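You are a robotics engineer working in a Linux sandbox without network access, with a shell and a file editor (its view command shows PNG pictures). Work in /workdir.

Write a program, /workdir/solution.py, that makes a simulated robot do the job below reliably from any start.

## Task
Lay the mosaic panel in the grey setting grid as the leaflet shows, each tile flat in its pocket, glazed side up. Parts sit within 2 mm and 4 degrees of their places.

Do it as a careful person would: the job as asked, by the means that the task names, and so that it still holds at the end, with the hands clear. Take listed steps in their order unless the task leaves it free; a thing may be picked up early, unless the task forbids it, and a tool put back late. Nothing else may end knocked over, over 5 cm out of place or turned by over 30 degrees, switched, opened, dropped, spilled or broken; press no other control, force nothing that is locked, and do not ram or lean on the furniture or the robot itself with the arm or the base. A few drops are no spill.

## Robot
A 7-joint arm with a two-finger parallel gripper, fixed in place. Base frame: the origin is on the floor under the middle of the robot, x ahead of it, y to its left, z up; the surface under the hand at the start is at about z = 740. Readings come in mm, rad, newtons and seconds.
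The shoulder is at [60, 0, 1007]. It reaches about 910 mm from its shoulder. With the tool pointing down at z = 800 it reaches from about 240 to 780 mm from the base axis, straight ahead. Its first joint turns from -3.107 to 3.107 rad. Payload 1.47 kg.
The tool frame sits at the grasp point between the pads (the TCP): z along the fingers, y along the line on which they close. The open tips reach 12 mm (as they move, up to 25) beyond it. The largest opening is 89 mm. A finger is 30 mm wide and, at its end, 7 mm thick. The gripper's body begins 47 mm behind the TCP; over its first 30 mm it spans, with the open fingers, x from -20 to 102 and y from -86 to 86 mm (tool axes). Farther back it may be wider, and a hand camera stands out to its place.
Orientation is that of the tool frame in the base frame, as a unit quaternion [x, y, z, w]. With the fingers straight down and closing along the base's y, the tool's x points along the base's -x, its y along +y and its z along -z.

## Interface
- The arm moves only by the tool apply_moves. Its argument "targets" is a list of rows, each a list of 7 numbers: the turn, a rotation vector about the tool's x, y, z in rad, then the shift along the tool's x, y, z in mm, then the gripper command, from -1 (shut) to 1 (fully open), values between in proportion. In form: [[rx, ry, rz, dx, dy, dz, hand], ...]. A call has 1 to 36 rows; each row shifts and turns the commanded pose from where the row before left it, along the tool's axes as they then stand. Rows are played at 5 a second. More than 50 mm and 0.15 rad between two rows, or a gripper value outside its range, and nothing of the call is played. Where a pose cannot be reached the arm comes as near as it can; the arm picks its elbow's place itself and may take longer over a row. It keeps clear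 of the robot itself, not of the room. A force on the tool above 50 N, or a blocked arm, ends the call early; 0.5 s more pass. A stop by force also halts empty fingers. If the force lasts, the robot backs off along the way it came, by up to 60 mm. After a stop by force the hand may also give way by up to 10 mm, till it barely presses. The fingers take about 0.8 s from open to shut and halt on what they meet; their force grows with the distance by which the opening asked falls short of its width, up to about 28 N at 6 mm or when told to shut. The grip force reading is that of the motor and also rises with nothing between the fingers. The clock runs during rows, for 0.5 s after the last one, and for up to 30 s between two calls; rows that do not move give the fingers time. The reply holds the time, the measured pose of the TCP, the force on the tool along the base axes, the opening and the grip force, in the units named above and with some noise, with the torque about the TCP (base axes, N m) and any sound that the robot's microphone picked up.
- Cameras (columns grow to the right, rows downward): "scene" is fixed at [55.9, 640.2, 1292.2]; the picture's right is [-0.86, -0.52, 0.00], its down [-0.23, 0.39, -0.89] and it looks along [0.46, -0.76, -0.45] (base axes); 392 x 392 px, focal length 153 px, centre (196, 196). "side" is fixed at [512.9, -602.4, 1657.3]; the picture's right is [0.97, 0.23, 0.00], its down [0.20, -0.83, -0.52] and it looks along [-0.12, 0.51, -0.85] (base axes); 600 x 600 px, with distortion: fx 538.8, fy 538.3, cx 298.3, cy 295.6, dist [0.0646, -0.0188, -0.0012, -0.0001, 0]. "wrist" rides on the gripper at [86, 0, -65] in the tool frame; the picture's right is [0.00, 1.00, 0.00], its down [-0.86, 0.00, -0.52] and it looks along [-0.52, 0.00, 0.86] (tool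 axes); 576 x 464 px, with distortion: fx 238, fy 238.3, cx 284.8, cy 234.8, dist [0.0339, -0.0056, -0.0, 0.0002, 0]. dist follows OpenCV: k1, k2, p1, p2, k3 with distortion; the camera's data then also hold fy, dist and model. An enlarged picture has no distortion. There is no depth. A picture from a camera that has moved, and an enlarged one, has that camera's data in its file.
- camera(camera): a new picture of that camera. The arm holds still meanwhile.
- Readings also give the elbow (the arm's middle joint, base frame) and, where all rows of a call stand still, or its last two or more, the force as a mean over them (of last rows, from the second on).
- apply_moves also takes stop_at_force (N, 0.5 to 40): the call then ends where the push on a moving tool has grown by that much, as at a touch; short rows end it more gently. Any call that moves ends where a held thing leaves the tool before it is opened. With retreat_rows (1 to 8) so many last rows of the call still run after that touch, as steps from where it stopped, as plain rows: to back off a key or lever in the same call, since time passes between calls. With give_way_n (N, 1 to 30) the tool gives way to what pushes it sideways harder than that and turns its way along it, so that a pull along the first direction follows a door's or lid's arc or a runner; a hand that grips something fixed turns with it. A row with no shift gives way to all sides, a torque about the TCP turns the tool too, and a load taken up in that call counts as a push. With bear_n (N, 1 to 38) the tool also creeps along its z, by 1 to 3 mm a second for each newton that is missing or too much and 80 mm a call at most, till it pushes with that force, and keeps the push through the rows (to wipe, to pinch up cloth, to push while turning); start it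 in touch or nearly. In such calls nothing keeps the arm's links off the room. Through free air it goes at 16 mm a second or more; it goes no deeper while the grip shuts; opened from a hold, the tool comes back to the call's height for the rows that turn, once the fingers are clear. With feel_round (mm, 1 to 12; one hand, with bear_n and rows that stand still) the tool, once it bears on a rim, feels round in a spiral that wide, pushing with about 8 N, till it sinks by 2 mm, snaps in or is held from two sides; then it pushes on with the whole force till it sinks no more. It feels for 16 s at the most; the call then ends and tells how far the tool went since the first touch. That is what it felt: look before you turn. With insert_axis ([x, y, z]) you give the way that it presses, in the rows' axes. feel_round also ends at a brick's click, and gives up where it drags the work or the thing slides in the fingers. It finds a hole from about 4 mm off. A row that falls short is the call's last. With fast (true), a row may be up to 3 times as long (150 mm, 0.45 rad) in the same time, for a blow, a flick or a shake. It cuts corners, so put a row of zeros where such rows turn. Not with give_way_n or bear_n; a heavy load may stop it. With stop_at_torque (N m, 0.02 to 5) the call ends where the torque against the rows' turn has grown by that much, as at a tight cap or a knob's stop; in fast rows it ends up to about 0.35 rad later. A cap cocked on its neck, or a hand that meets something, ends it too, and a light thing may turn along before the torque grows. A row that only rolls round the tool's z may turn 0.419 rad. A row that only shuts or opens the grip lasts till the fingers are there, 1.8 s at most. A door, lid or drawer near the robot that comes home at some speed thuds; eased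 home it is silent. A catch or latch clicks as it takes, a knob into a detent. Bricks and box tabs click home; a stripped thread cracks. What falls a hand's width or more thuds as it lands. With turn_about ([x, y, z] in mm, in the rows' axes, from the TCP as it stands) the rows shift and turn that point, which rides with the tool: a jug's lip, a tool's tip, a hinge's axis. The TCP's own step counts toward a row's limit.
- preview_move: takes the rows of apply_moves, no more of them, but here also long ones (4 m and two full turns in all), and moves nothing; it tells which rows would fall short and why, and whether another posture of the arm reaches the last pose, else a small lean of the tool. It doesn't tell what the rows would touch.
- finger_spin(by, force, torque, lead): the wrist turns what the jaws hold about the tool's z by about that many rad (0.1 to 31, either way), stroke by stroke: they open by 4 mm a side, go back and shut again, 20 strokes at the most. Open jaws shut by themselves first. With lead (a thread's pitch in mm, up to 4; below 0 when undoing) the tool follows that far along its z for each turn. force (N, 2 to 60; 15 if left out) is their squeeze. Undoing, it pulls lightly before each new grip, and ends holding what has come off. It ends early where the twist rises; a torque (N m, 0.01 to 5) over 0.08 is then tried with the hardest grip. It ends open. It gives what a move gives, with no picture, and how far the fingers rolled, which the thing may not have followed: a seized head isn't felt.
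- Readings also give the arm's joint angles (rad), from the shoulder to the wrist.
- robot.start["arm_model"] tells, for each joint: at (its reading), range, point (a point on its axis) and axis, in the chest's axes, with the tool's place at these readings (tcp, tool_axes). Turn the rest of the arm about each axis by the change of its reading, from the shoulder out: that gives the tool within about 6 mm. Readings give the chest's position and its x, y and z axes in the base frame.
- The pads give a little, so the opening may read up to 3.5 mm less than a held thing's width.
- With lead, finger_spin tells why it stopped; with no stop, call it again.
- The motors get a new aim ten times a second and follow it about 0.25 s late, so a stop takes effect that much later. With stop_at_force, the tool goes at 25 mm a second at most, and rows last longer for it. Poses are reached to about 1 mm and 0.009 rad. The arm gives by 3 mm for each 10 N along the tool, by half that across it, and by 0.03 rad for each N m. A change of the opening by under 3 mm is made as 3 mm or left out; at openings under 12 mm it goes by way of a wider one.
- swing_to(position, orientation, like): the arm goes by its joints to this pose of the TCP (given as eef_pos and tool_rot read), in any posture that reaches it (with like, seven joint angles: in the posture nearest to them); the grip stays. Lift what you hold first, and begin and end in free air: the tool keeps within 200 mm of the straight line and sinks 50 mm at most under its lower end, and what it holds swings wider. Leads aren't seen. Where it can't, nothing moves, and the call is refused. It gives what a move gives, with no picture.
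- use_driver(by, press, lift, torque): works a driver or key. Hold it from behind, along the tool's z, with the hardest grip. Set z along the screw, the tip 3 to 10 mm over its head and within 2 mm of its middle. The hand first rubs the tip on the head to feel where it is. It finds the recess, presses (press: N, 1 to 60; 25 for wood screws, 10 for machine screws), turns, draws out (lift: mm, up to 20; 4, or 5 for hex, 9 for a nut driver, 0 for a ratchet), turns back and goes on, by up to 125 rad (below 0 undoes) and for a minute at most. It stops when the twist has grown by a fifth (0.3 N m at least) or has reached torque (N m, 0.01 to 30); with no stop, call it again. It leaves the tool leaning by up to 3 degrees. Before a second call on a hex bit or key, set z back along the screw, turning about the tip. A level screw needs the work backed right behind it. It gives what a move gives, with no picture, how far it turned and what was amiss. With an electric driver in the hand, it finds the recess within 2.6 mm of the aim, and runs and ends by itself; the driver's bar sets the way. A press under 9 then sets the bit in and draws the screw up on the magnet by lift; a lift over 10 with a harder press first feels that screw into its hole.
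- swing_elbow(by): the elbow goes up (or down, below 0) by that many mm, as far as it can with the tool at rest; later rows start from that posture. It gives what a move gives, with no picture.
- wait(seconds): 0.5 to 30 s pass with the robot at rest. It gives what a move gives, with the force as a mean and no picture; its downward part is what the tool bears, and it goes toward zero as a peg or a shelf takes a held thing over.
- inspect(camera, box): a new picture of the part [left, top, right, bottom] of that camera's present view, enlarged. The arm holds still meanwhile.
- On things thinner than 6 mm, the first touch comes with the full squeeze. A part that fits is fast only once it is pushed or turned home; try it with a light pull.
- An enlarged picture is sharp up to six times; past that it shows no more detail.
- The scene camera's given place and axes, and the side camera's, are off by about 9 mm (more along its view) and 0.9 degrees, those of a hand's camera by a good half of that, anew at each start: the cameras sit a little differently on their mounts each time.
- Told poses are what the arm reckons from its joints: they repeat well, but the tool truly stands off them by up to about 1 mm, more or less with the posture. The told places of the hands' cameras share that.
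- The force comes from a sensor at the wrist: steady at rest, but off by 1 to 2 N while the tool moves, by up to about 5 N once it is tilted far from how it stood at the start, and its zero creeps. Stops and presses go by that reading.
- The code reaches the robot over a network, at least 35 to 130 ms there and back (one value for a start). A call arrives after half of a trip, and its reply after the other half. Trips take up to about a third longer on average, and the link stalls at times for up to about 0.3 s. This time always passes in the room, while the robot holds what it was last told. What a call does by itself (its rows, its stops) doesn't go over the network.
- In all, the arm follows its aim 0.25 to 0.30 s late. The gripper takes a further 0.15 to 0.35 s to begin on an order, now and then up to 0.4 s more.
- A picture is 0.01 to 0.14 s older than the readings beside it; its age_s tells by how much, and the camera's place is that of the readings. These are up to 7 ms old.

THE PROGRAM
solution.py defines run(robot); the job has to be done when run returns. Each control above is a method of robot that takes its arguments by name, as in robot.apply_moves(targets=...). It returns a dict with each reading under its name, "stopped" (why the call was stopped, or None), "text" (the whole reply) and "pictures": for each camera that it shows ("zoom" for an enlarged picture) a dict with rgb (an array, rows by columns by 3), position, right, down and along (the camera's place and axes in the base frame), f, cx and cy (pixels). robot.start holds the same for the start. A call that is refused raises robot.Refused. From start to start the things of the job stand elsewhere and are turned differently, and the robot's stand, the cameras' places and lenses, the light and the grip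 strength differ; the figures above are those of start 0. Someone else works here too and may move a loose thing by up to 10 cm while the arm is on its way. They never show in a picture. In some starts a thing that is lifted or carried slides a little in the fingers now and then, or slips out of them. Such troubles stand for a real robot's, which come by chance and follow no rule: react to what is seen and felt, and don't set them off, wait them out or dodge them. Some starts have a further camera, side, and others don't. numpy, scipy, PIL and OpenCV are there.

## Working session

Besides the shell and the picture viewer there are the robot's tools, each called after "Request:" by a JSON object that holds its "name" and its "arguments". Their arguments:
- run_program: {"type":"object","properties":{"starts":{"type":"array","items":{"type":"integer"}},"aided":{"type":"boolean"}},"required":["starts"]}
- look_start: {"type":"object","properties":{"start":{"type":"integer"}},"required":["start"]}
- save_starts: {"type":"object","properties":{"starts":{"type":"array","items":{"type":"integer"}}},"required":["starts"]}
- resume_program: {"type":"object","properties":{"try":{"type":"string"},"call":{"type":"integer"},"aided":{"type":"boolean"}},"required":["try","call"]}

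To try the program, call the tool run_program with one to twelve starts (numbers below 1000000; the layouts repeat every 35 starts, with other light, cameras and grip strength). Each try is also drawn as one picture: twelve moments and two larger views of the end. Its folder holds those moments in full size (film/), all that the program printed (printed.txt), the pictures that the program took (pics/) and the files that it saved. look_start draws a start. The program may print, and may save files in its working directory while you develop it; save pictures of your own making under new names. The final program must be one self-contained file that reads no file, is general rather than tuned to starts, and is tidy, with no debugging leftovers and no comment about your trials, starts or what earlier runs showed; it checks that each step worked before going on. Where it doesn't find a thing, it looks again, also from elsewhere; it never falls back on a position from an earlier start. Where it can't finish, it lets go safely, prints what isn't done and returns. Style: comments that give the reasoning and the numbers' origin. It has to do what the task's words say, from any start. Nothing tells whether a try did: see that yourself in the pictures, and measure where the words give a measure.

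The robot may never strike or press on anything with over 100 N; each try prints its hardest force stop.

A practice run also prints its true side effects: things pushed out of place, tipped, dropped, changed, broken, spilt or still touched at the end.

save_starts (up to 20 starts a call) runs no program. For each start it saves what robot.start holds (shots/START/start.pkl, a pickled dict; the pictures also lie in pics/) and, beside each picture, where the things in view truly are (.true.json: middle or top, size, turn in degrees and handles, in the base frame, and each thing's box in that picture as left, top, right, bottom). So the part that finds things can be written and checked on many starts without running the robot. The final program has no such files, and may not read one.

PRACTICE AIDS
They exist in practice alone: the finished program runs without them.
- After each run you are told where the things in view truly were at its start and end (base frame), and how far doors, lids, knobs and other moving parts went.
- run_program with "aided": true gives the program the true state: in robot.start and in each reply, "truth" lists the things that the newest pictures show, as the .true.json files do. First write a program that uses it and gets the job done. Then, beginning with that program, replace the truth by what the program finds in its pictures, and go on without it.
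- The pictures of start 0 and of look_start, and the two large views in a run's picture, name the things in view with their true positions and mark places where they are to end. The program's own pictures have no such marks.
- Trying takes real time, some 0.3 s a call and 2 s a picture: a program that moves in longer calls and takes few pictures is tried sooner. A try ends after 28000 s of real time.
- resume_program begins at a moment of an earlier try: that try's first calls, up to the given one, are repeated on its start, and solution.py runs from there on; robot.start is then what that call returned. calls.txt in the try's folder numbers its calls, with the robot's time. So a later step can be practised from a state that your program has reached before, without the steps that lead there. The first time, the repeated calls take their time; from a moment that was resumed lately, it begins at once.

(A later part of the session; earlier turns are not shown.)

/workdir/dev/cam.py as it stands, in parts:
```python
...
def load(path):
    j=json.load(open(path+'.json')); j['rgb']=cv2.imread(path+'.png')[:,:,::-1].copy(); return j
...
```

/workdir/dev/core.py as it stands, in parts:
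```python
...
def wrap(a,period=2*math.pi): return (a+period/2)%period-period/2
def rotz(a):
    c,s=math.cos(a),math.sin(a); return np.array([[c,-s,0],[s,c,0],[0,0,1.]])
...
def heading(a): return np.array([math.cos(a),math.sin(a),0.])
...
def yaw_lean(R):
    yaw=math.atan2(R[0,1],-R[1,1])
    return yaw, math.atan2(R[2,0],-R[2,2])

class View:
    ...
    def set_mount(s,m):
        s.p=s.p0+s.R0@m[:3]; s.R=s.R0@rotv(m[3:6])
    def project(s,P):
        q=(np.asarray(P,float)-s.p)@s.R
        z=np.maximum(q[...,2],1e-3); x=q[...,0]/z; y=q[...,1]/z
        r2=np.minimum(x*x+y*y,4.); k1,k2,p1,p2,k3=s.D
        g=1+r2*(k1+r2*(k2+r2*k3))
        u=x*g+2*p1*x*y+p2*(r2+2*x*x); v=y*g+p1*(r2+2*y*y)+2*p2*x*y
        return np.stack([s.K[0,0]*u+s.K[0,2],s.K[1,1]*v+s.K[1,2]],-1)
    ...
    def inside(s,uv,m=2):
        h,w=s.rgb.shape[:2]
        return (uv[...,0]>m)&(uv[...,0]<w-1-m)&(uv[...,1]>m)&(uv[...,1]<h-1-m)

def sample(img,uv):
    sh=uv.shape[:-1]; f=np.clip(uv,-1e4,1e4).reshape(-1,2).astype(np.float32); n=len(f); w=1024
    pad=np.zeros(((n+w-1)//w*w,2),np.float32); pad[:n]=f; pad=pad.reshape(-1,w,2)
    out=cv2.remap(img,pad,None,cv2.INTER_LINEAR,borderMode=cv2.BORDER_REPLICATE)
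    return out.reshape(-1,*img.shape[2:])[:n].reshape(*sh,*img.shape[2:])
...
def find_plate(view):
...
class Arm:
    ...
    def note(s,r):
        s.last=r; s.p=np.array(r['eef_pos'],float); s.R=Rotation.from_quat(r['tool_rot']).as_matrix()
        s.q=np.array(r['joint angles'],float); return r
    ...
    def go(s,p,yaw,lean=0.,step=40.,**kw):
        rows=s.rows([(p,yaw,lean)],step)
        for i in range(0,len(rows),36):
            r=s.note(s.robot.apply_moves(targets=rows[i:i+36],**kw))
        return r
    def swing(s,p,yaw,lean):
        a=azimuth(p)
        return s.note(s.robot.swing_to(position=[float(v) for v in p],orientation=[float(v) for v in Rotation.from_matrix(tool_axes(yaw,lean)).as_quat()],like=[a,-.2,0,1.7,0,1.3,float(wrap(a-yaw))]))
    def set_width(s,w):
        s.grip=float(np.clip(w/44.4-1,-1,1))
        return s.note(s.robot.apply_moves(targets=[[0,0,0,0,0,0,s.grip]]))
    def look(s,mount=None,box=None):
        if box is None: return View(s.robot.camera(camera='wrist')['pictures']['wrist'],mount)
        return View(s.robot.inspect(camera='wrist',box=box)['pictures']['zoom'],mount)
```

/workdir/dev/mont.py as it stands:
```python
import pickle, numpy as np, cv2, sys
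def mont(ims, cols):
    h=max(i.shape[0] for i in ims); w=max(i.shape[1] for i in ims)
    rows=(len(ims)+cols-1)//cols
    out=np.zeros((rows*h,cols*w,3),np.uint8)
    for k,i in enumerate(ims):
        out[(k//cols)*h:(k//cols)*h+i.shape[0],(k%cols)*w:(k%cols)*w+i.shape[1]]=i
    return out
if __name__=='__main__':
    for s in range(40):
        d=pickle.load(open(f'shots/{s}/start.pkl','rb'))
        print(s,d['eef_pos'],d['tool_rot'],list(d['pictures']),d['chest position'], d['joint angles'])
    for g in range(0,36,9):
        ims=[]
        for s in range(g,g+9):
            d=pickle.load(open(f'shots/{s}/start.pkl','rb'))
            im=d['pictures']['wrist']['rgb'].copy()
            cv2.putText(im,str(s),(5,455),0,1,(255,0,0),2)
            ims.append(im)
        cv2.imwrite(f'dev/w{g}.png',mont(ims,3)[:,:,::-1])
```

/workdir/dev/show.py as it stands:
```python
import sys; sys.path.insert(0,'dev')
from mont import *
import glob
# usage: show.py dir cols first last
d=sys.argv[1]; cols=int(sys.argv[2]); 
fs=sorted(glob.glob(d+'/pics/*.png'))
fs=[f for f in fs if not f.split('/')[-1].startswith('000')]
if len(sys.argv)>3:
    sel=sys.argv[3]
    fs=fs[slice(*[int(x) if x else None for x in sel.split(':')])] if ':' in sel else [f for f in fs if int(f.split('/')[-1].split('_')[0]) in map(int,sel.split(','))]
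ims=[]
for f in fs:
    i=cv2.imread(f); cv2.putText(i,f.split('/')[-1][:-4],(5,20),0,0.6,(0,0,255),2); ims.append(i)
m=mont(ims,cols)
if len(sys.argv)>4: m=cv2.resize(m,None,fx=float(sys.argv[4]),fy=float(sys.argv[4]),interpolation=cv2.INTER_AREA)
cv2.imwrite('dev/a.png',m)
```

```bash
cd /workdir; python3 - <<'E'
import pickle,numpy as np
from scipy.spatial.transform import Rotation as R
L=pickle.load(open('runs/007_start0/log.pkl','rb'))
p0=np.array(L[0][3]); R0=R.from_quat(L[0][4]); q0=np.array(L[0][5]); cmd=np.zeros(6)
for tag,rows,t,p,q,j in L:
    if rows: cmd+=np.array(rows)[:,:6].sum(0)
    e=R0.inv().apply(np.array(p)-p0)-cmd[3:]; r=((R0.inv()*R.from_quat(q)).as_rotvec()-cmd[:3])*1000
    print(tag,*['%.1f'%v for v in e],'|',*['%d'%round(v) for v in r],'|',*['%d'%round(v) for v in (np.array(j)-q0)*1000])
E
```

```text
zero 0.0 0.0 0.0 | 0 0 0 | 0 0 0 0 0 0 0
zero 0.0 0.1 -0.1 | 0 0 0 | 0 0 0 0 0 0 0
zero 0.0 0.1 -0.1 | 0 0 0 | 0 0 0 0 0 0 0
zero 0.0 0.1 -0.1 | 0 0 0 | 0 0 0 0 0 0 0
zero 0.0 0.1 -0.1 | 0 0 0 | 0 0 0 0 0 0 0
wait 0.0 0.1 -0.1 | 0 0 0 | 0 0 0 0 0 0 0
wait 0.0 0.1 -0.1 | 0 0 0 | 0 0 0 0 0 0 0
wait 0.0 0.1 -0.1 | 0 0 0 | 0 0 0 0 0 0 0
x -0.2 0.1 -0.1 | 0 0 0 | 0 0 0 0 0 0 0
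x -0.5 0.1 -0.1 | 0 0 0 | 0 0 0 0 0 0 0
x -0.1 1.3 -0.0 | 0 0 0 | 0 2 1 -4 0 0 2
x -0.5 1.2 0.1 | 0 0 0 | 0 2 1 -4 0 0 2
x -0.7 1.2 0.1 | 0 0 0 | 0 2 1 -4 0 0 2
x 0.3 0.4 -0.0 | 0 0 0 | 2 2 1 -2 -2 0 3
x -0.0 0.5 -0.1 | 0 0 0 | 2 0 1 -2 0 0 3
x -0.3 0.5 -0.1 | 0 0 0 | 2 2 1 -2 0 0 3
x -0.5 0.5 -0.1 | 0 0 0 | 2 2 1 -2 -2 0 3
x -0.8 0.5 -0.1 | 0 0 0 | 2 2 1 -2 0 0 3
x -1.0 0.5 -0.1 | 0 0 0 | 2 2 1 -2 -2 0 3
x 0.1 1.2 0.2 | 0 0 0 | 4 2 3 -4 -2 0 7
x 0.3 1.1 0.2 | 0 0 0 | 4 2 3 -4 -2 0 7
x -1.2 0.5 -0.0 | 0 0 0 | 2 0 1 -2 0 0 3
x -0.8 0.6 -0.0 | 0 0 0 | 2 0 1 -2 -2 0 3
x -0.6 0.6 -0.0 | 0 0 0 | 2 2 1 -2 -2 0 3
x -0.3 0.6 -0.0 | 0 0 0 | 2 2 1 -2 -2 0 3
x -0.1 0.6 -0.0 | 0 0 0 | 2 2 1 -2 -2 0 3
x 0.2 0.6 -0.0 | 0 0 0 | 2 2 1 -2 -2 0 3
x -0.7 1.2 0.0 | 0 0 0 | 0 2 1 -4 0 0 2
x -0.2 1.2 -0.0 | 0 0 0 | 0 2 1 -4 0 0 2
x 0.0 1.2 -0.0 | 0 0 0 | 0 2 1 -4 0 0 2
x 0.3 1.2 -0.0 | 0 0 0 | 0 2 1 -4 0 0 2
x -0.2 0.1 0.1 | 0 0 0 | 0 0 0 0 0 0 0
y 0.0 0.0 0.0 | 0 0 0 | 0 0 1 0 0 0 0
y -0.3 1.2 -0.1 | 0 0 0 | -1 4 0 -5 0 2 0
y -0.2 0.9 0.0 | 0 0 0 | -1 4 0 -5 0 2 0
y -0.2 0.6 0.0 | 0 0 0 | -1 4 0 -5 0 2 0
y -0.2 0.4 0.0 | 0 0 0 | -1 4 0 -5 0 2 0
y -0.2 0.1 0.0 | 0 0 0 | -1 4 0 -5 0 2 0
y -0.2 -0.1 0.0 | 0 0 0 | -1 4 0 -5 0 2 0
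y 0.2 0.4 0.2 | 0 0 0 | 0 6 1 -9 0 2 0
y 0.1 0.1 0.2 | 0 0 0 | 0 6 1 -9 0 2 0
y 0.1 -0.1 0.2 | 0 0 0 | 0 6 1 -9 0 2 0
y 0.1 -0.4 0.2 | 0 0 0 | 0 6 1 -9 0 2 0
y -0.8 0.1 0.0 | 0 0 0 | -1 7 0 -11 0 2 -2
y -0.7 0.4 0.0 | 0 0 0 | -1 7 0 -11 0 2 -2
y -0.7 0.6 0.0 | 0 0 0 | -1 7 0 -11 0 2 -2
y 0.4 0.2 0.1 | 0 0 0 | 0 6 1 -9 0 2 0
y 0.2 0.5 0.0 | 0 0 0 | 0 6 1 -9 0 2 0
y 0.2 0.7 0.1 | 0 0 0 | 0 6 1 -9 0 2 0
y -0.4 0.1 0.1 | 0 0 0 | -1 4 1 -5 0 2 0
y -0.3 0.5 0.0 | 0 0 0 | -1 4 1 -5 0 2 0
y -0.3 0.6 0.1 | 0 0 0 | -1 4 1 -5 0 2 0
y -0.3 1.0 0.0 | 0 0 0 | -1 4 1 -5 0 2 0
y -0.3 1.2 0.0 | 0 0 0 | -1 4 1 -5 0 2 0
y -0.3 1.5 0.0 | 0 0 0 | -1 4 1 -5 0 2 0
y 0.0 0.2 0.0 | 0 0 0 | 0 0 1 0 -2 0 2
rz -0.1 0.4 -0.1 | 0 0 -2 | 0 0 1 0 -2 0 2
rz -0.1 0.4 0.0 | 0 0 -4 | 0 0 1 0 -2 0 2
rz -0.1 0.4 0.0 | 0 0 -6 | 0 0 1 0 -2 0 2
rz -0.1 0.4 -0.1 | 0 0 0 | 0 0 0 0 0 0 9
rz -0.1 0.4 -0.1 | 0 0 -2 | 0 0 0 0 0 0 9
rz -0.1 0.4 -0.1 | 0 0 -4 | 0 0 0 0 0 0 9
rz -0.1 0.4 -0.1 | 0 0 -6 | 0 0 0 0 0 0 9
rz -0.1 0.4 -0.1 | 0 0 -8 | 0 0 0 0 0 0 9
rz -0.1 0.4 -0.1 | 0 0 -1 | 0 0 0 0 0 0 19
rz -0.1 0.4 -0.1 | 0 0 -3 | 0 0 0 0 0 0 17
rz -0.1 0.4 -0.1 | 0 0 -1 | 0 0 0 0 0 0 17
rz -0.1 0.4 -0.1 | 0 0 1 | 0 0 0 0 0 0 17
rz -0.1 0.4 -0.1 | 0 0 -3 | 0 0 0 0 0 0 12
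rz -0.1 0.4 -0.1 | 0 0 -4 | 0 0 1 0 0 0 9
rz -0.1 0.4 -0.1 | 0 0 -2 | 0 0 1 0 0 0 9
rz -0.1 0.4 -0.1 | 0 0 0 | 0 0 1 0 0 0 9
rz -0.1 0.4 -0.1 | 0 0 2 | 0 0 1 0 0 0 9
rz -0.1 0.4 -0.1 | 0 0 -4 | -1 0 1 0 -2 0 2
rz -0.1 0.4 -0.1 | 0 0 -2 | -1 0 1 0 -2 0 2
rz -0.1 0.4 -0.1 | 0 0 0 | -1 0 1 0 -2 0 2
z 0.2 0.2 -0.0 | 0 0 0 | -1 6 1 0 0 -5 0
z 0.0 0.5 0.4 | 0 0 0 | -1 13 1 0 2 -14 0
z 0.0 0.4 0.5 | 1 1 0 | -1 18 3 1 2 -19 -2
z -0.2 0.4 0.8 | 1 1 0 | -1 25 3 1 2 -24 -2
z 0.0 0.5 -0.1 | 0 0 0 | -1 27 3 1 4 -29 -2
z -0.0 0.2 -0.2 | 0 0 0 | -3 32 3 3 4 -34 -2
z 0.1 0.6 0.1 | 0 0 0 | -3 39 5 3 5 -41 -4
z -0.0 0.9 0.6 | 1 1 0 | -3 46 5 3 5 -48 -4
z 0.1 0.7 0.5 | 1 1 0 | -3 53 5 3 5 -54 -4
z 0.1 0.6 -0.1 | 1 1 0 | -3 54 5 3 7 -57 -5
z 0.1 0.6 0.5 | 0 0 0 | -3 51 5 3 5 -55 -4
z 0.1 0.9 0.3 | 0 0 0 | -3 44 5 3 5 -48 -4
z 0.2 0.9 0.2 | 0 0 0 | -3 39 5 1 4 -41 -4
z 0.1 0.9 0.1 | 0 0 0 | -3 34 5 1 4 -36 -2
z 0.1 1.1 0.1 | 0 0 0 | -3 28 5 1 2 -29 -2
z 0.0 1.2 -0.1 | 0 0 0 | -3 23 5 0 2 -24 -2
z 0.1 1.0 -0.5 | 0 0 0 | -3 16 5 0 0 -17 0
z 0.0 0.9 0.7 | 0 0 0 | -3 14 5 -2 0 -14 0
z 0.0 0.8 0.1 | 0 0 0 | -3 7 5 -2 0 -7 0
z -0.3 0.5 -0.1 | 0 0 0 | -3 0 5 0 -2 0 2
dn 0.2 0.9 0.1 | 1 1 0 | -5 28 7 0 2 -27 -2
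up 0.0 0.2 0.4 | 0 0 0 | -5 0 5 0 -2 -1 2
dn -0.1 0.6 -0.2 | 1 1 0 | -7 27 7 1 2 -27 -2
up -0.1 0.3 0.0 | 0 0 0 | -7 0 7 0 -2 -1 2
dn 0.2 0.5 0.1 | 1 1 0 | -8 28 8 1 2 -29 0
up 0.1 0.4 0.3 | 0 0 0 | -8 0 8 0 -3 -1 2
dn -0.6 0.2 0.3 | 1 1 0 | -10 27 10 3 2 -29 -2
up 0.0 0.8 0.5 | 0 0 0 | -8 2 10 -2 -3 -1 2
dn -0.4 1.2 0.3 | 1 1 0 | -12 30 10 0 2 -29 -2
up -0.5 0.4 0.2 | 1 1 0 | -10 2 10 -2 -3 0 2
dn -0.4 0.2 0.4 | 1 1 1 | -12 28 12 3 0 -29 0
up -0.4 1.1 -0.4 | 0 0 0 | -12 0 12 -4 -3 2 2
dnF 0.4 0.7 -0.0 | 0 0 0 | -12 28 14 1 0 -29 0
upF -0.1 0.2 0.4 | 0 0 0 | -14 0 14 0 -3 -1 3
dnF 0.1 0.8 0.0 | 1 1 0 | -14 28 15 1 0 -27 0
upF 0.0 0.8 -0.1 | 0 0 0 | -14 2 15 -2 -3 0 3
dnF -0.1 1.0 -0.2 | 0 0 0 | -15 28 15 0 -2 -27 0
upF -0.1 0.4 0.2 | 0 0 0 | -15 0 15 0 -5 -1 2
dnF -0.2 1.0 0.1 | 1 1 0 | -17 28 17 0 -2 -29 0
upF -0.5 0.8 0.3 | 0 0 0 | -17 2 17 -2 -5 -1 3
```

```bash
cd /workdir; ls runs/006_start16/pics | grep png | tr '\n' ' '; python3 dev/show.py runs/006_start16 3 0:12
```

```text
000_scene.png 000_side.png 000_wrist.png 003_wrist.png 006_wrist.png 008_wrist.png 010_wrist.png 014_wrist.png 015_zoom.png 018_wrist.png 020_zoom.png 024_wrist.png 025_zoom.png 028_wrist.png 029_zoom.png 033_wrist.png 034_zoom.png 
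```

View /workdir/dev/a.png

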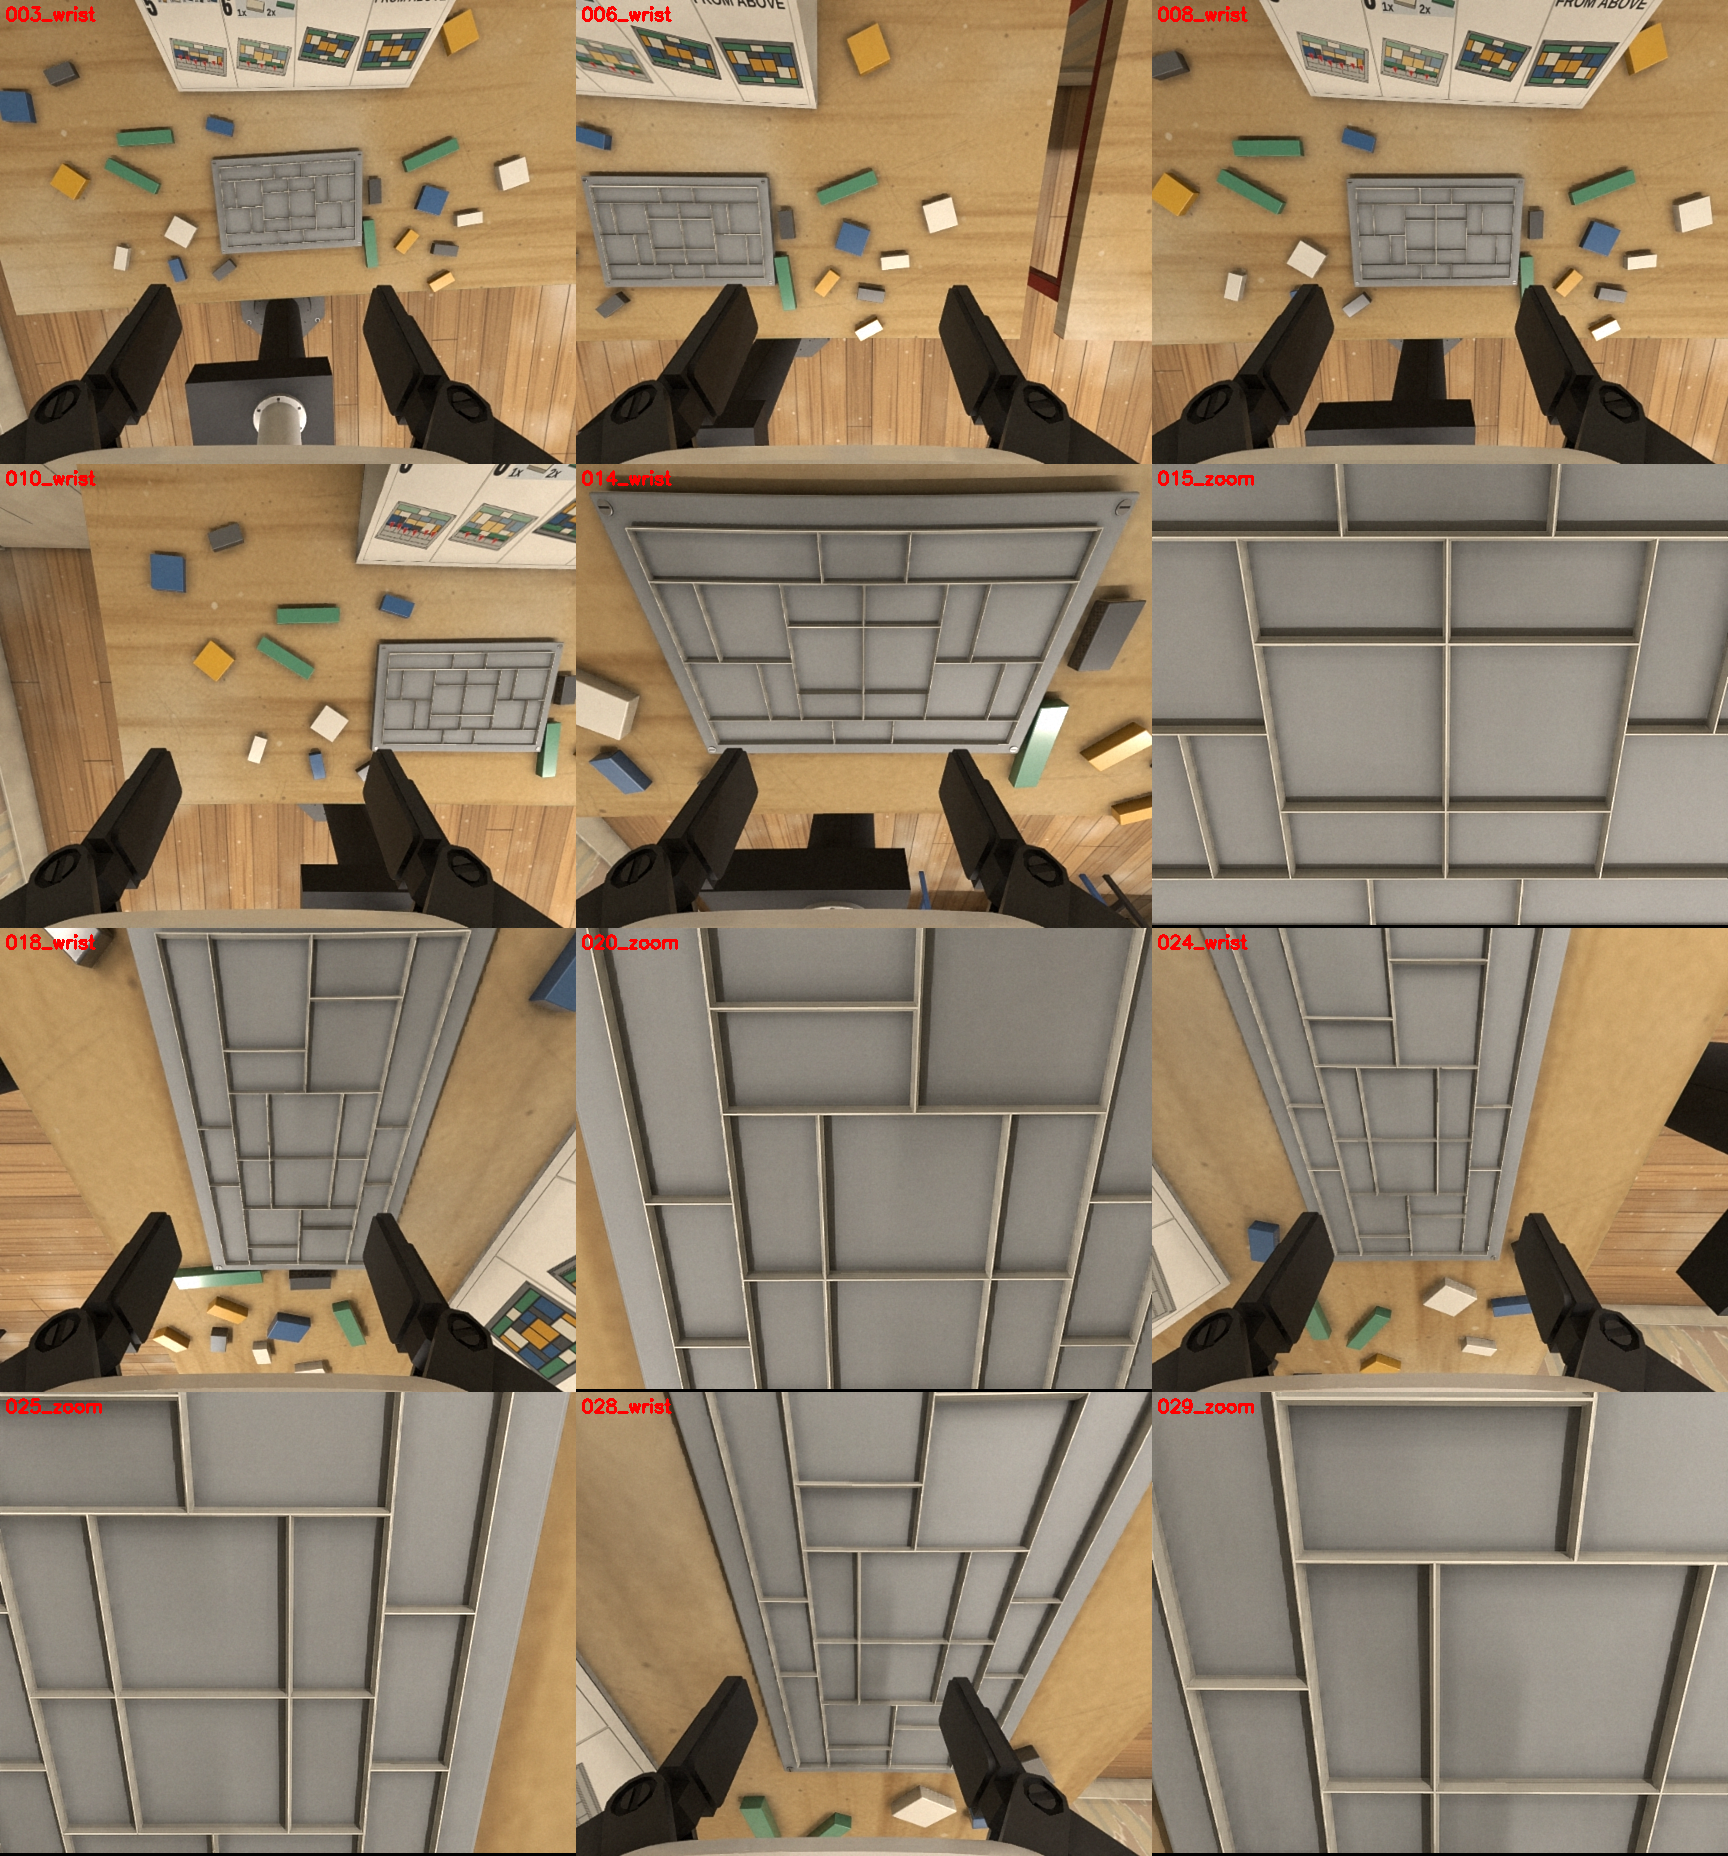

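```bash
cd /workdir; cat > dev/ribs.py <<'E'
from core import *
from scipy.optimize import least_squares
from scipy.ndimage import gaussian_filter1d
STEPS=[[('green',0,0,4,1),('white',4,0,2,1),('green',6,0,4,1)],
 [('yellow',0,1,1,2),('white',1,1,2,2),('grey',3,1,2,1),('blue',5,1,2,1),('grey',7,1,1,2),('blue',8,1,2,2)],
 [('yellow',3,2,2,2),('yellow',5,2,2,2)],
 [('blue',0,3,2,2),('grey',2,3,1,2),('blue',3,4,2,1),('grey',5,4,2,1),('white',7,3,2,2),('yellow',9,3,1,2)],
 [('green',0,5,4,1),('white',4,5,2,1),('green',6,5,4,1)]]
def rib_pieces():
    S=set()
    for st in STEPS:
        for _,c,r,w,h in st:
            for i in range(w): S|={(c+i+.5,r,0,1),(c+i+.5,r+h,0,1)}
            for j in range(h): S|={(c,r+j+.5,1,0),(c+w,r+j+.5,1,0)}
    S=np.array(sorted(S)); z=np.zeros(len(S))
    return np.c_[(S[:,0]-5)*PITCH,(3-S[:,1])*PITCH,z+RIB_H],np.c_[S[:,2:],z]
RM,RN=rib_pieces()
def rib_marks(view,g,span):
    # g: x,y,z,yaw
    Rg=rotz(g[3]); mid=RM@Rg.T+g[:3]; n=RN@Rg.T; t=np.cross(n,[0,0,1.])
    step=.1; s=np.arange(-span-3,span+3.01,step)
    P=mid[:,None,None]+t[:,None,None]*np.linspace(-9,9,13)[None,:,None,None]+n[:,None,None]*s[None,None,:,None]
    uv=view.project(P); ok=view.inside(uv).all((1,2))
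    L=sample(np.log(view.rgb[...,:2].mean(2).astype(np.float32)+8),uv)
    prof=np.median(L,1)
    ppm=np.linalg.norm(view.project(mid+n)-view.project(mid),axis=1)
    out=[]
    for i in np.flatnonzero(ok):
        if np.percentile(prof[i],20)<3.9: continue
        sg=max(.6/ppm[i],.12)/step
        r=gaussian_filter1d(prof[i],sg)-gaussian_filter1d(prof[i],3*sg)+.3*(gaussian_filter1d(prof[i],sg)-np.median(prof[i]))
        k=30+np.argmax(r[30:-30])
        if r[k]<.04 or k in(30,len(s)-31): continue
        d=.5*(r[k-1]-r[k+1])/(r[k-1]-2*r[k]+r[k+1])
        q=view.project(mid[i]+n[i]*(s[k]+d*step))
        ray=cv2.undistortPoints(q.reshape(1,1,2),view.K,view.D).ravel()
        out.append((i,*ray,1/math.hypot(.08,.35/ppm[i])))
    return np.array(out).reshape(-1,4)
def rib_err(view,marks,g):
    i=marks[:,0].astype(int); d=np.c_[marks[:,1:3],np.ones(len(i))]@view.R.T
    P=view.p+d*((g[2]+RIB_H-view.p[2])/d[:,2])[:,None]
    return (((P-g[:3])@rotz(g[3])-RM[i])*RN[i]).sum(1)
def calibrate(views,g,m=np.zeros(6)):
    x=np.r_[m,g]
    for span,sc in((10,4),(3,2),(1.5,1)):
        for v in views: v.set_mount(x[:6])
        M=[rib_marks(v,x[6:],span) for v in views]
        def res(x):
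            r=[]
            for v,k in zip(views,M):
                v.set_mount(x[:6]); r.append(rib_err(v,k,x[6:])*k[:,3]/sc)
            r=np.concatenate(r); r=np.sign(r)*np.sqrt(np.log1p(r*r))
            return np.r_[r,x[:3]/5,x[3:6]/.01,(x[8]-FLOOR_Z)/.1]
        x=least_squares(res,x,x_scale=[1,1,1,.005,.005,.005,1,1,1,.005]).x
    res(x)
    return x,M
if __name__=='__main__':
    import glob,sys,time
    from cam import load
    np.set_printoptions(precision=3,suppress=True,linewidth=150)
    for d in sorted(glob.glob('runs/006_*')):
        fs=sorted(glob.glob(d+'/pics/0*.png'))[3:]
        V=[View(load(f[:-4])) for f in fs]
        c,out=find_plate(V[0]); g=np.r_[c,out-math.pi/2]
        for name,sel in(('zoom',V[5::2]),('wide',V[4::2]),('all',V[4:])):
            t=time.time(); x,M=calibrate(sel,g); print(d,name,x[:3],x[3:6]*1000,x[6:9],x[9]*1000,round(time.time()-t,1))
        for v in V[1:]:
            v.set_mount(x[:6]); k=rib_marks(v,x[6:],2)
            f=lambda y:rib_err(v,k,x[6:]+y)*k[:,3]
            r=least_squares(f,np.zeros(4),loss='cauchy',x_scale=[1,1,1,.01]); e=rib_err(v,k,x[6:]+r.x)
            print('   ',len(k),r.x*[1,1,1,1000],np.percentile(abs(e),[50,90]))
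E
PYTHONPATH=dev python3 dev/ribs.py
```

```text
Traceback (most recent call last):
  File "/workdir/dev/ribs.py", line 1, in <module>
    from core import *
  File "/workdir/dev/core.py", line 2, in <module>
    import cv2
ModuleNotFoundError: No module named 'cv2'
```

```bash
cd /workdir; echo $PYTHONPATH; python3 dev/ribs.py
```

```text
runs/006_start0 zoom [ 4.204  3.009 11.955] [  0.822   0.784 -11.344] [464.913  -0.861 751.999] -1566.951860474234 0.4
runs/006_start0 wide [ 4.214  3.077 11.926] [ -0.459   1.847 -10.882] [464.639  -0.99  752.003] -1567.6468880513266 0.5
runs/006_start0 all [ 4.253  3.015 11.934] [-0.161  1.468 -9.877] [464.712  -0.983 752.004] -1568.6919114297448 0.8
    36 [-0.977 -1.538  0.35  -3.662] [0.265 0.603]
    32 [-0.774 -0.384 -0.615  2.794] [0.192 0.746]
    49 [ 0.025 -0.394  1.286  1.094] [0.303 1.141]
    90 [0.04  0.005 0.097 0.343] [0.095 0.394]
    31 [ 0.033  0.039  0.043 -0.021] [0.017 0.04 ]
    73 [-0.016 -0.116 -0.179 -2.401] [0.129 0.732]
    30 [ 0.484 -0.055  0.255  0.291] [0.031 0.052]
    71 [-0.149 -0.136 -0.363  1.269] [0.12  0.347]
    30 [0.007 0.1   0.014 0.476] [0.031 0.08 ]
    58 [-0.131  0.031 -0.272  1.277] [0.105 0.266]
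    13 [-0.013  0.195  0.166  1.351] [0.051 0.07 ]
    62 [-0.227  0.194  0.187 -2.397] [0.068 1.073]
    13 [0.139 0.18  0.375 0.118] [0.013 0.042]
runs/006_start16 zoom [ 5.276  0.997 -3.571] [-0.459  4.586 -4.98 ] [565.043 -50.558 752.001] -1574.0492283689557 0.3
runs/006_start16 wide [ 4.772  1.546 -3.529] [  0.801   8.358 -10.391] [564.741 -50.514 752.   ] -1567.8032985341165 0.4
runs/006_start16 all [ 4.866  1.613 -3.49 ] [ 2.242  7.541 -9.393] [564.868 -50.469 751.999] -1568.8497746711741 0.8
    59 [-1.122 -0.563  0.617 -0.124] [0.177 0.5  ]
    47 [-0.859  0.205  0.497 -3.267] [0.213 0.588]
    81 [ 0.5   -0.073  0.546 -1.122] [0.469 1.38 ]
    90 [ 0.022 -0.022  0.25   0.305] [0.101 1.053]
    34 [-0.01  -0.06   0.152  0.66 ] [0.02 0.05]
    80 [-0.254  0.061 -0.303 -2.653] [0.156 0.616]
    32 [ 0.365  0.21  -0.095  0.603] [0.031 0.097]
    76 [-0.103 -0.286 -0.383  1.373] [0.113 0.41 ]
    34 [0.12  0.064 0.047 0.021] [0.038 0.088]
    64 [-0.063 -0.127 -0.03   1.078] [0.114 0.328]
    15 [0.156 0.004 0.142 0.548] [0.034 0.059]
    67 [-0.138 -0.063 -0.282 -1.852] [0.117 0.857]
    14 [ 0.299 -0.22   0.028  0.186] [0.008 0.02 ]
runs/006_start23 zoom [-2.338  2.854 -1.863] [1.396 1.602 0.772] [ 463.24  -100.546  751.998] -1575.7484592043725 0.3
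runs/006_start23 wide [-2.785  3.656 -1.819] [ 4.557  5.117 -3.673] [ 462.96  -100.62   751.998] -1570.5368462460156 0.4
runs/006_start23 all [-2.682  3.546 -1.82 ] [ 4.607  4.11  -3.239] [ 463.107 -100.535  752.   ] -1570.680528260812 0.8
    63 [-0.95  -0.33  -0.557  0.037] [0.317 0.908]
    47 [-0.809 -0.198  0.946  1.685] [0.35  0.856]
    65 [-0.164 -0.562  1.126  1.278] [0.258 0.744]
    90 [0.021 0.027 0.179 0.134] [0.11 0.85]
    34 [ 0.133 -0.001  0.199 -0.032] [0.037 0.062]
    77 [-0.361 -0.05  -0.223 -2.588] [0.125 0.592]
    32 [ 0.158 -0.017 -0.081 -0.224] [0.028 0.079]
    71 [-0.132 -0.003 -0.422  1.004] [0.105 0.337]
    36 [ 0.034  0.213  0.073 -0.303] [0.027 0.121]
    61 [-0.134 -0.146 -0.214  0.699] [0.127 0.352]
    16 [ 0.101  0.159 -0.165 -0.818] [0.027 0.059]
    64 [-0.172 -0.09  -0.107 -2.156] [0.069 0.528]
    17 [ 0.244 -0.116  0.232  0.406] [0.031 0.058]
runs/006_start27 zoom [-2.751  2.818 -2.751] [ 8.553  2.583 -1.289] [434.096 294.046 751.997] -783.6340684518731 0.3
runs/006_start27 wide [-2.921  3.206 -2.76 ] [ 9.466  4.438 -3.072] [433.943 293.783 751.996] -781.7129005809342 0.4
runs/006_start27 all [-2.679  2.953 -2.776] [ 8.809  2.663 -1.   ] [434.032 293.904 751.996] -783.8084299210259 0.7
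    40 [ 0.105 -0.819  0.147 -1.226] [0.304 0.778]
    36 [-0.537 -0.386  0.245 -4.364] [0.2   0.554]
    56 [ 0.77  -0.78   0.086  0.395] [0.259 0.696]
    90 [0.004 0.047 0.121 0.109] [0.105 1.029]
    34 [0.024 0.065 0.043 0.013] [0.012 0.038]
    76 [-0.06  -0.49  -0.27  -3.008] [0.124 0.958]
    34 [ 0.331  0.017  0.01  -0.364] [0.024 0.064]
    69 [-0.028 -0.283 -0.467  1.803] [0.114 0.453]
    34 [-0.032  0.022  0.051  0.319] [0.043 0.085]
    70 [-0.05  -0.095 -0.15   0.627] [0.094 0.314]
    17 [0.003 0.193 0.124 0.138] [0.03  0.059]
    66 [-0.215 -0.012  0.033 -1.848] [0.09  0.902]
    17 [ 0.139  0.218  0.167 -0.236] [0.009 0.03 ]
```

```bash
cd /workdir; cat dev/core.py > solution.py; cat >> solution.py <<'E'
def run(robot):
    a=Arm(robot)
    a.go([*a.p[:2],1130],yaw_lean(a.R)[0])
    a.swing([400,0,1000],0,0)
    G=np.array([464.9,-.9,0]); gy=-1.570
    def exact(p,yaw,tol=.4):
        for i in range(6):
            a.go(p,yaw)
            if np.linalg.norm(a.p-p)<tol*1.5 and abs(wrap(yaw_lean(a.R)[0]-yaw))<.004: break
            a.go(p+np.array([0,0,2.]),yaw)
        print(' exact',i,(a.p-p).round(1))
    def job(x,y,yaw,w,tip,d,u,v):
        a.set_width(w+14)
        a.go([x,y,830],yaw); a.look()
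        exact(np.array([x,y,752-d+tip]),yaw)
        r=a.set_width(0); print('grip',r['width'],r['finger_force'],r['ft_force'],r['eef_pos'])
        r=a.go([x,y,810],yaw); print('lift',r['width'],r['stopped']); a.look(box=[170,140,400,380])
        P=G+rotz(gy)@[u,v,0]
        r=a.go(P+[0,0,810],gy); print('carry',r['width'],r['stopped'])
        exact(P+[0,0,764+tip+6],gy)
        a.look(); a.look(box=[150,120,420,360])
        exact(P+[0,0,764+tip+.7],gy)
        r=a.set_width(w+5); print('open',r['width'],r['ft_force'],r['t'])
        a.go(P+[0,0,825],gy); a.look(box=[150,90,420,330])
    job(321,109,math.radians(123),23,25.4,4,-78,65)
    job(334,-52,math.radians(-102),49,23.1,4,-78,26)
    job(493,284,math.radians(-34),23,25.4,4,-26,39)
    a.set_width(0)
    a.go([620,376,830],.5,.6); a.go([620-14,376-8,785],.5,.6)
    r=a.go([620-14,376-8,760],.5,.6,step=1.5,stop_at_force=3); print(r['text'][:200])
    a.look()
    R=a.R; ax=R.T@[0,0,-1.]; d=R.T@(-heading(.5)*5)
    r=a.note(robot.apply_moves(targets=[[0,0,0,*map(float,d),-1]]*12,bear_n=5,insert_axis=[float(v) for v in ax])); print(r['text'][:400])
    a.look()
    a.go(a.p+[0,0,50],.5,.6); a.look()
E
```

```text
(no output)
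```

Request:
{"name": "run_program", "arguments": {"starts": [0]}}

```text
start 0: the program ran to its end; ended at 100 s after 108 calls; force stops 1, the hardest at 50 N; side effects: none; picture: runs/008_start0/film.png
truly, at the start (base frame, mm): green border strip middle [573.0, -402.0, 746.0], turned -84.0 degrees; white half tile middle [352.0, -181.0, 746.0], turned -108.0 degrees; green border strip middle [321.0, 109.0, 746.0], turned 123.0 degrees; yellow half tile middle [613.0, -310.0, 746.0], turned -162.0 degrees; white square tile middle [369.0, 215.0, 746.0], turned 77.0 degrees; grey half tile middle [417.0, -473.0, 746.0], turned 0.0 degrees; blue half tile middle [380.0, 309.0, 746.0], turned 93.0 degrees; grey half tile middle [590.0, -41.0, 746.0], turned -35.0 degrees; blue square tile middle [407.0, -253.0, 746.0], turned 10.0 degrees; yellow square tile middle [475.0, -180.0, 746.0], turned -94.0 degrees; yellow square tile middle [620.0, 376.0, 746.0], turned 104.0 degrees; blue square tile middle [616.0, 65.0, 746.0], turned -49.0 degrees; grey half tile middle [493.0, 284.0, 746.0], turned -34.0 degrees; blue half tile middle [471.0, 212.0, 746.0], turned 81.0 degrees; grey half tile middle [472.0, 449.0, 746.0], turned -77.0 degrees; white square tile middle [334.0, -52.0, 746.0], turned -102.0 degrees
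truly, at the end (base frame, mm): green border strip middle [573.0, -402.0, 746.0], turned -84.0 degrees; white half tile middle [352.0, -181.0, 746.0], turned -108.0 degrees; green border strip middle [531.0, 78.0, 758.0], turned -90.0 degrees; yellow half tile middle [613.0, -310.0, 746.0], turned -162.0 degrees; white square tile middle [369.0, 215.0, 746.0], turned 77.0 degrees; grey half tile middle [417.0, -473.0, 746.0], turned 0.0 degrees; blue half tile middle [380.0, 309.0, 746.0], turned 93.0 degrees; grey half tile middle [590.0, -41.0, 746.0], turned -35.0 degrees; blue square tile middle [407.0, -253.0, 746.0], turned 10.0 degrees; yellow square tile middle [475.0, -180.0, 746.0], turned -94.0 degrees; yellow square tile middle [572.0, 351.0, 746.0], turned 104.0 degrees; blue square tile middle [616.0, 65.0, 746.0], turned -49.0 degrees; grey half tile middle [504.0, 26.0, 758.0], turned -90.0 degrees; blue half tile middle [471.0, 212.0, 746.0], turned 81.0 degrees; grey half tile middle [472.0, 449.0, 746.0], turned -77.0 degrees; white square tile middle [324.0, -49.0, 746.0], turned -102.0 degrees
 exact 2 [ 0.2 -0.3  0. ]
grip 23.1 27.7 [0.0, 0.2, 0.1] [320.9, 108.4, 773.3]
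lift 23.1 None
carry 23.1 None
 exact 4 [-0.4 -0.3  0.3]
 exact 1 [0.1 0.3 0.3]
open 27.9 [0.0, 0.0, 0.1] 32.7
 exact 5 [-0.6 -0.4  1.2]
grip 0.0 20.5 [0.3, 0.0, 0.1] [335.8, -52.9, 776.1]
lift 0.0 None
carry 0.0 None
 exact 1 [0.3 0.3 0.4]
 exact 5 [ 0.1  0.2 -0.5]
open 53.7 [-0.1, 0.0, 0.4] 63.4
 exact 0 [0.2 0.  0.4]
grip 22.8 28.4 [0.0, 0.0, 0.4] [493.3, 283.8, 773.8]
lift 22.8 None
carry 22.8 None
 exact 5 [ 0.7 -0.   1.9]
 exact 2 [ 0.  -0.   0.4]
open 27.9 [-0.2, 0.1, 0.2] 87.4
t: 95.9
eef_pos: [605.1, 367.3, 780.2]
tool_rot: [0.926, 0.234, 0.288, -0.072]
ft_force: [0.1, 2.0, 0.6]
moment: [-0.29, 0.08, -0.15]
width: 0.0
finger_force: 21.7
joint angles: [0.602, 0.677, -0.105,
t: 98.9
eef_pos: [555.0, 340.0, 780.2]
tool_rot: [0.925, 0.234, 0.291, -0.074]
ft_force: [1.6, 3.1, 3.3]
moment: [-0.23, 0.02, -0.15]
width: 0.0
finger_force: 21.5
joint angles: [0.869, 0.588, -0.398, 2.14, -0.761, -0.229, 0.904]
elbow: [207.0, 142.1, 1224.1]
joints allow a turn about the tool's z of: [4.363, -5.585]
chest position: [0.2, -0.0, 1007.1]
chest axes: [[1.0, 0.0, 0.0], [0.0, 1.0, 0.0]
```

```bash
cd /workdir; python3 dev/show.py runs/008_start0 3 0:15
```

```text
(no output)
```

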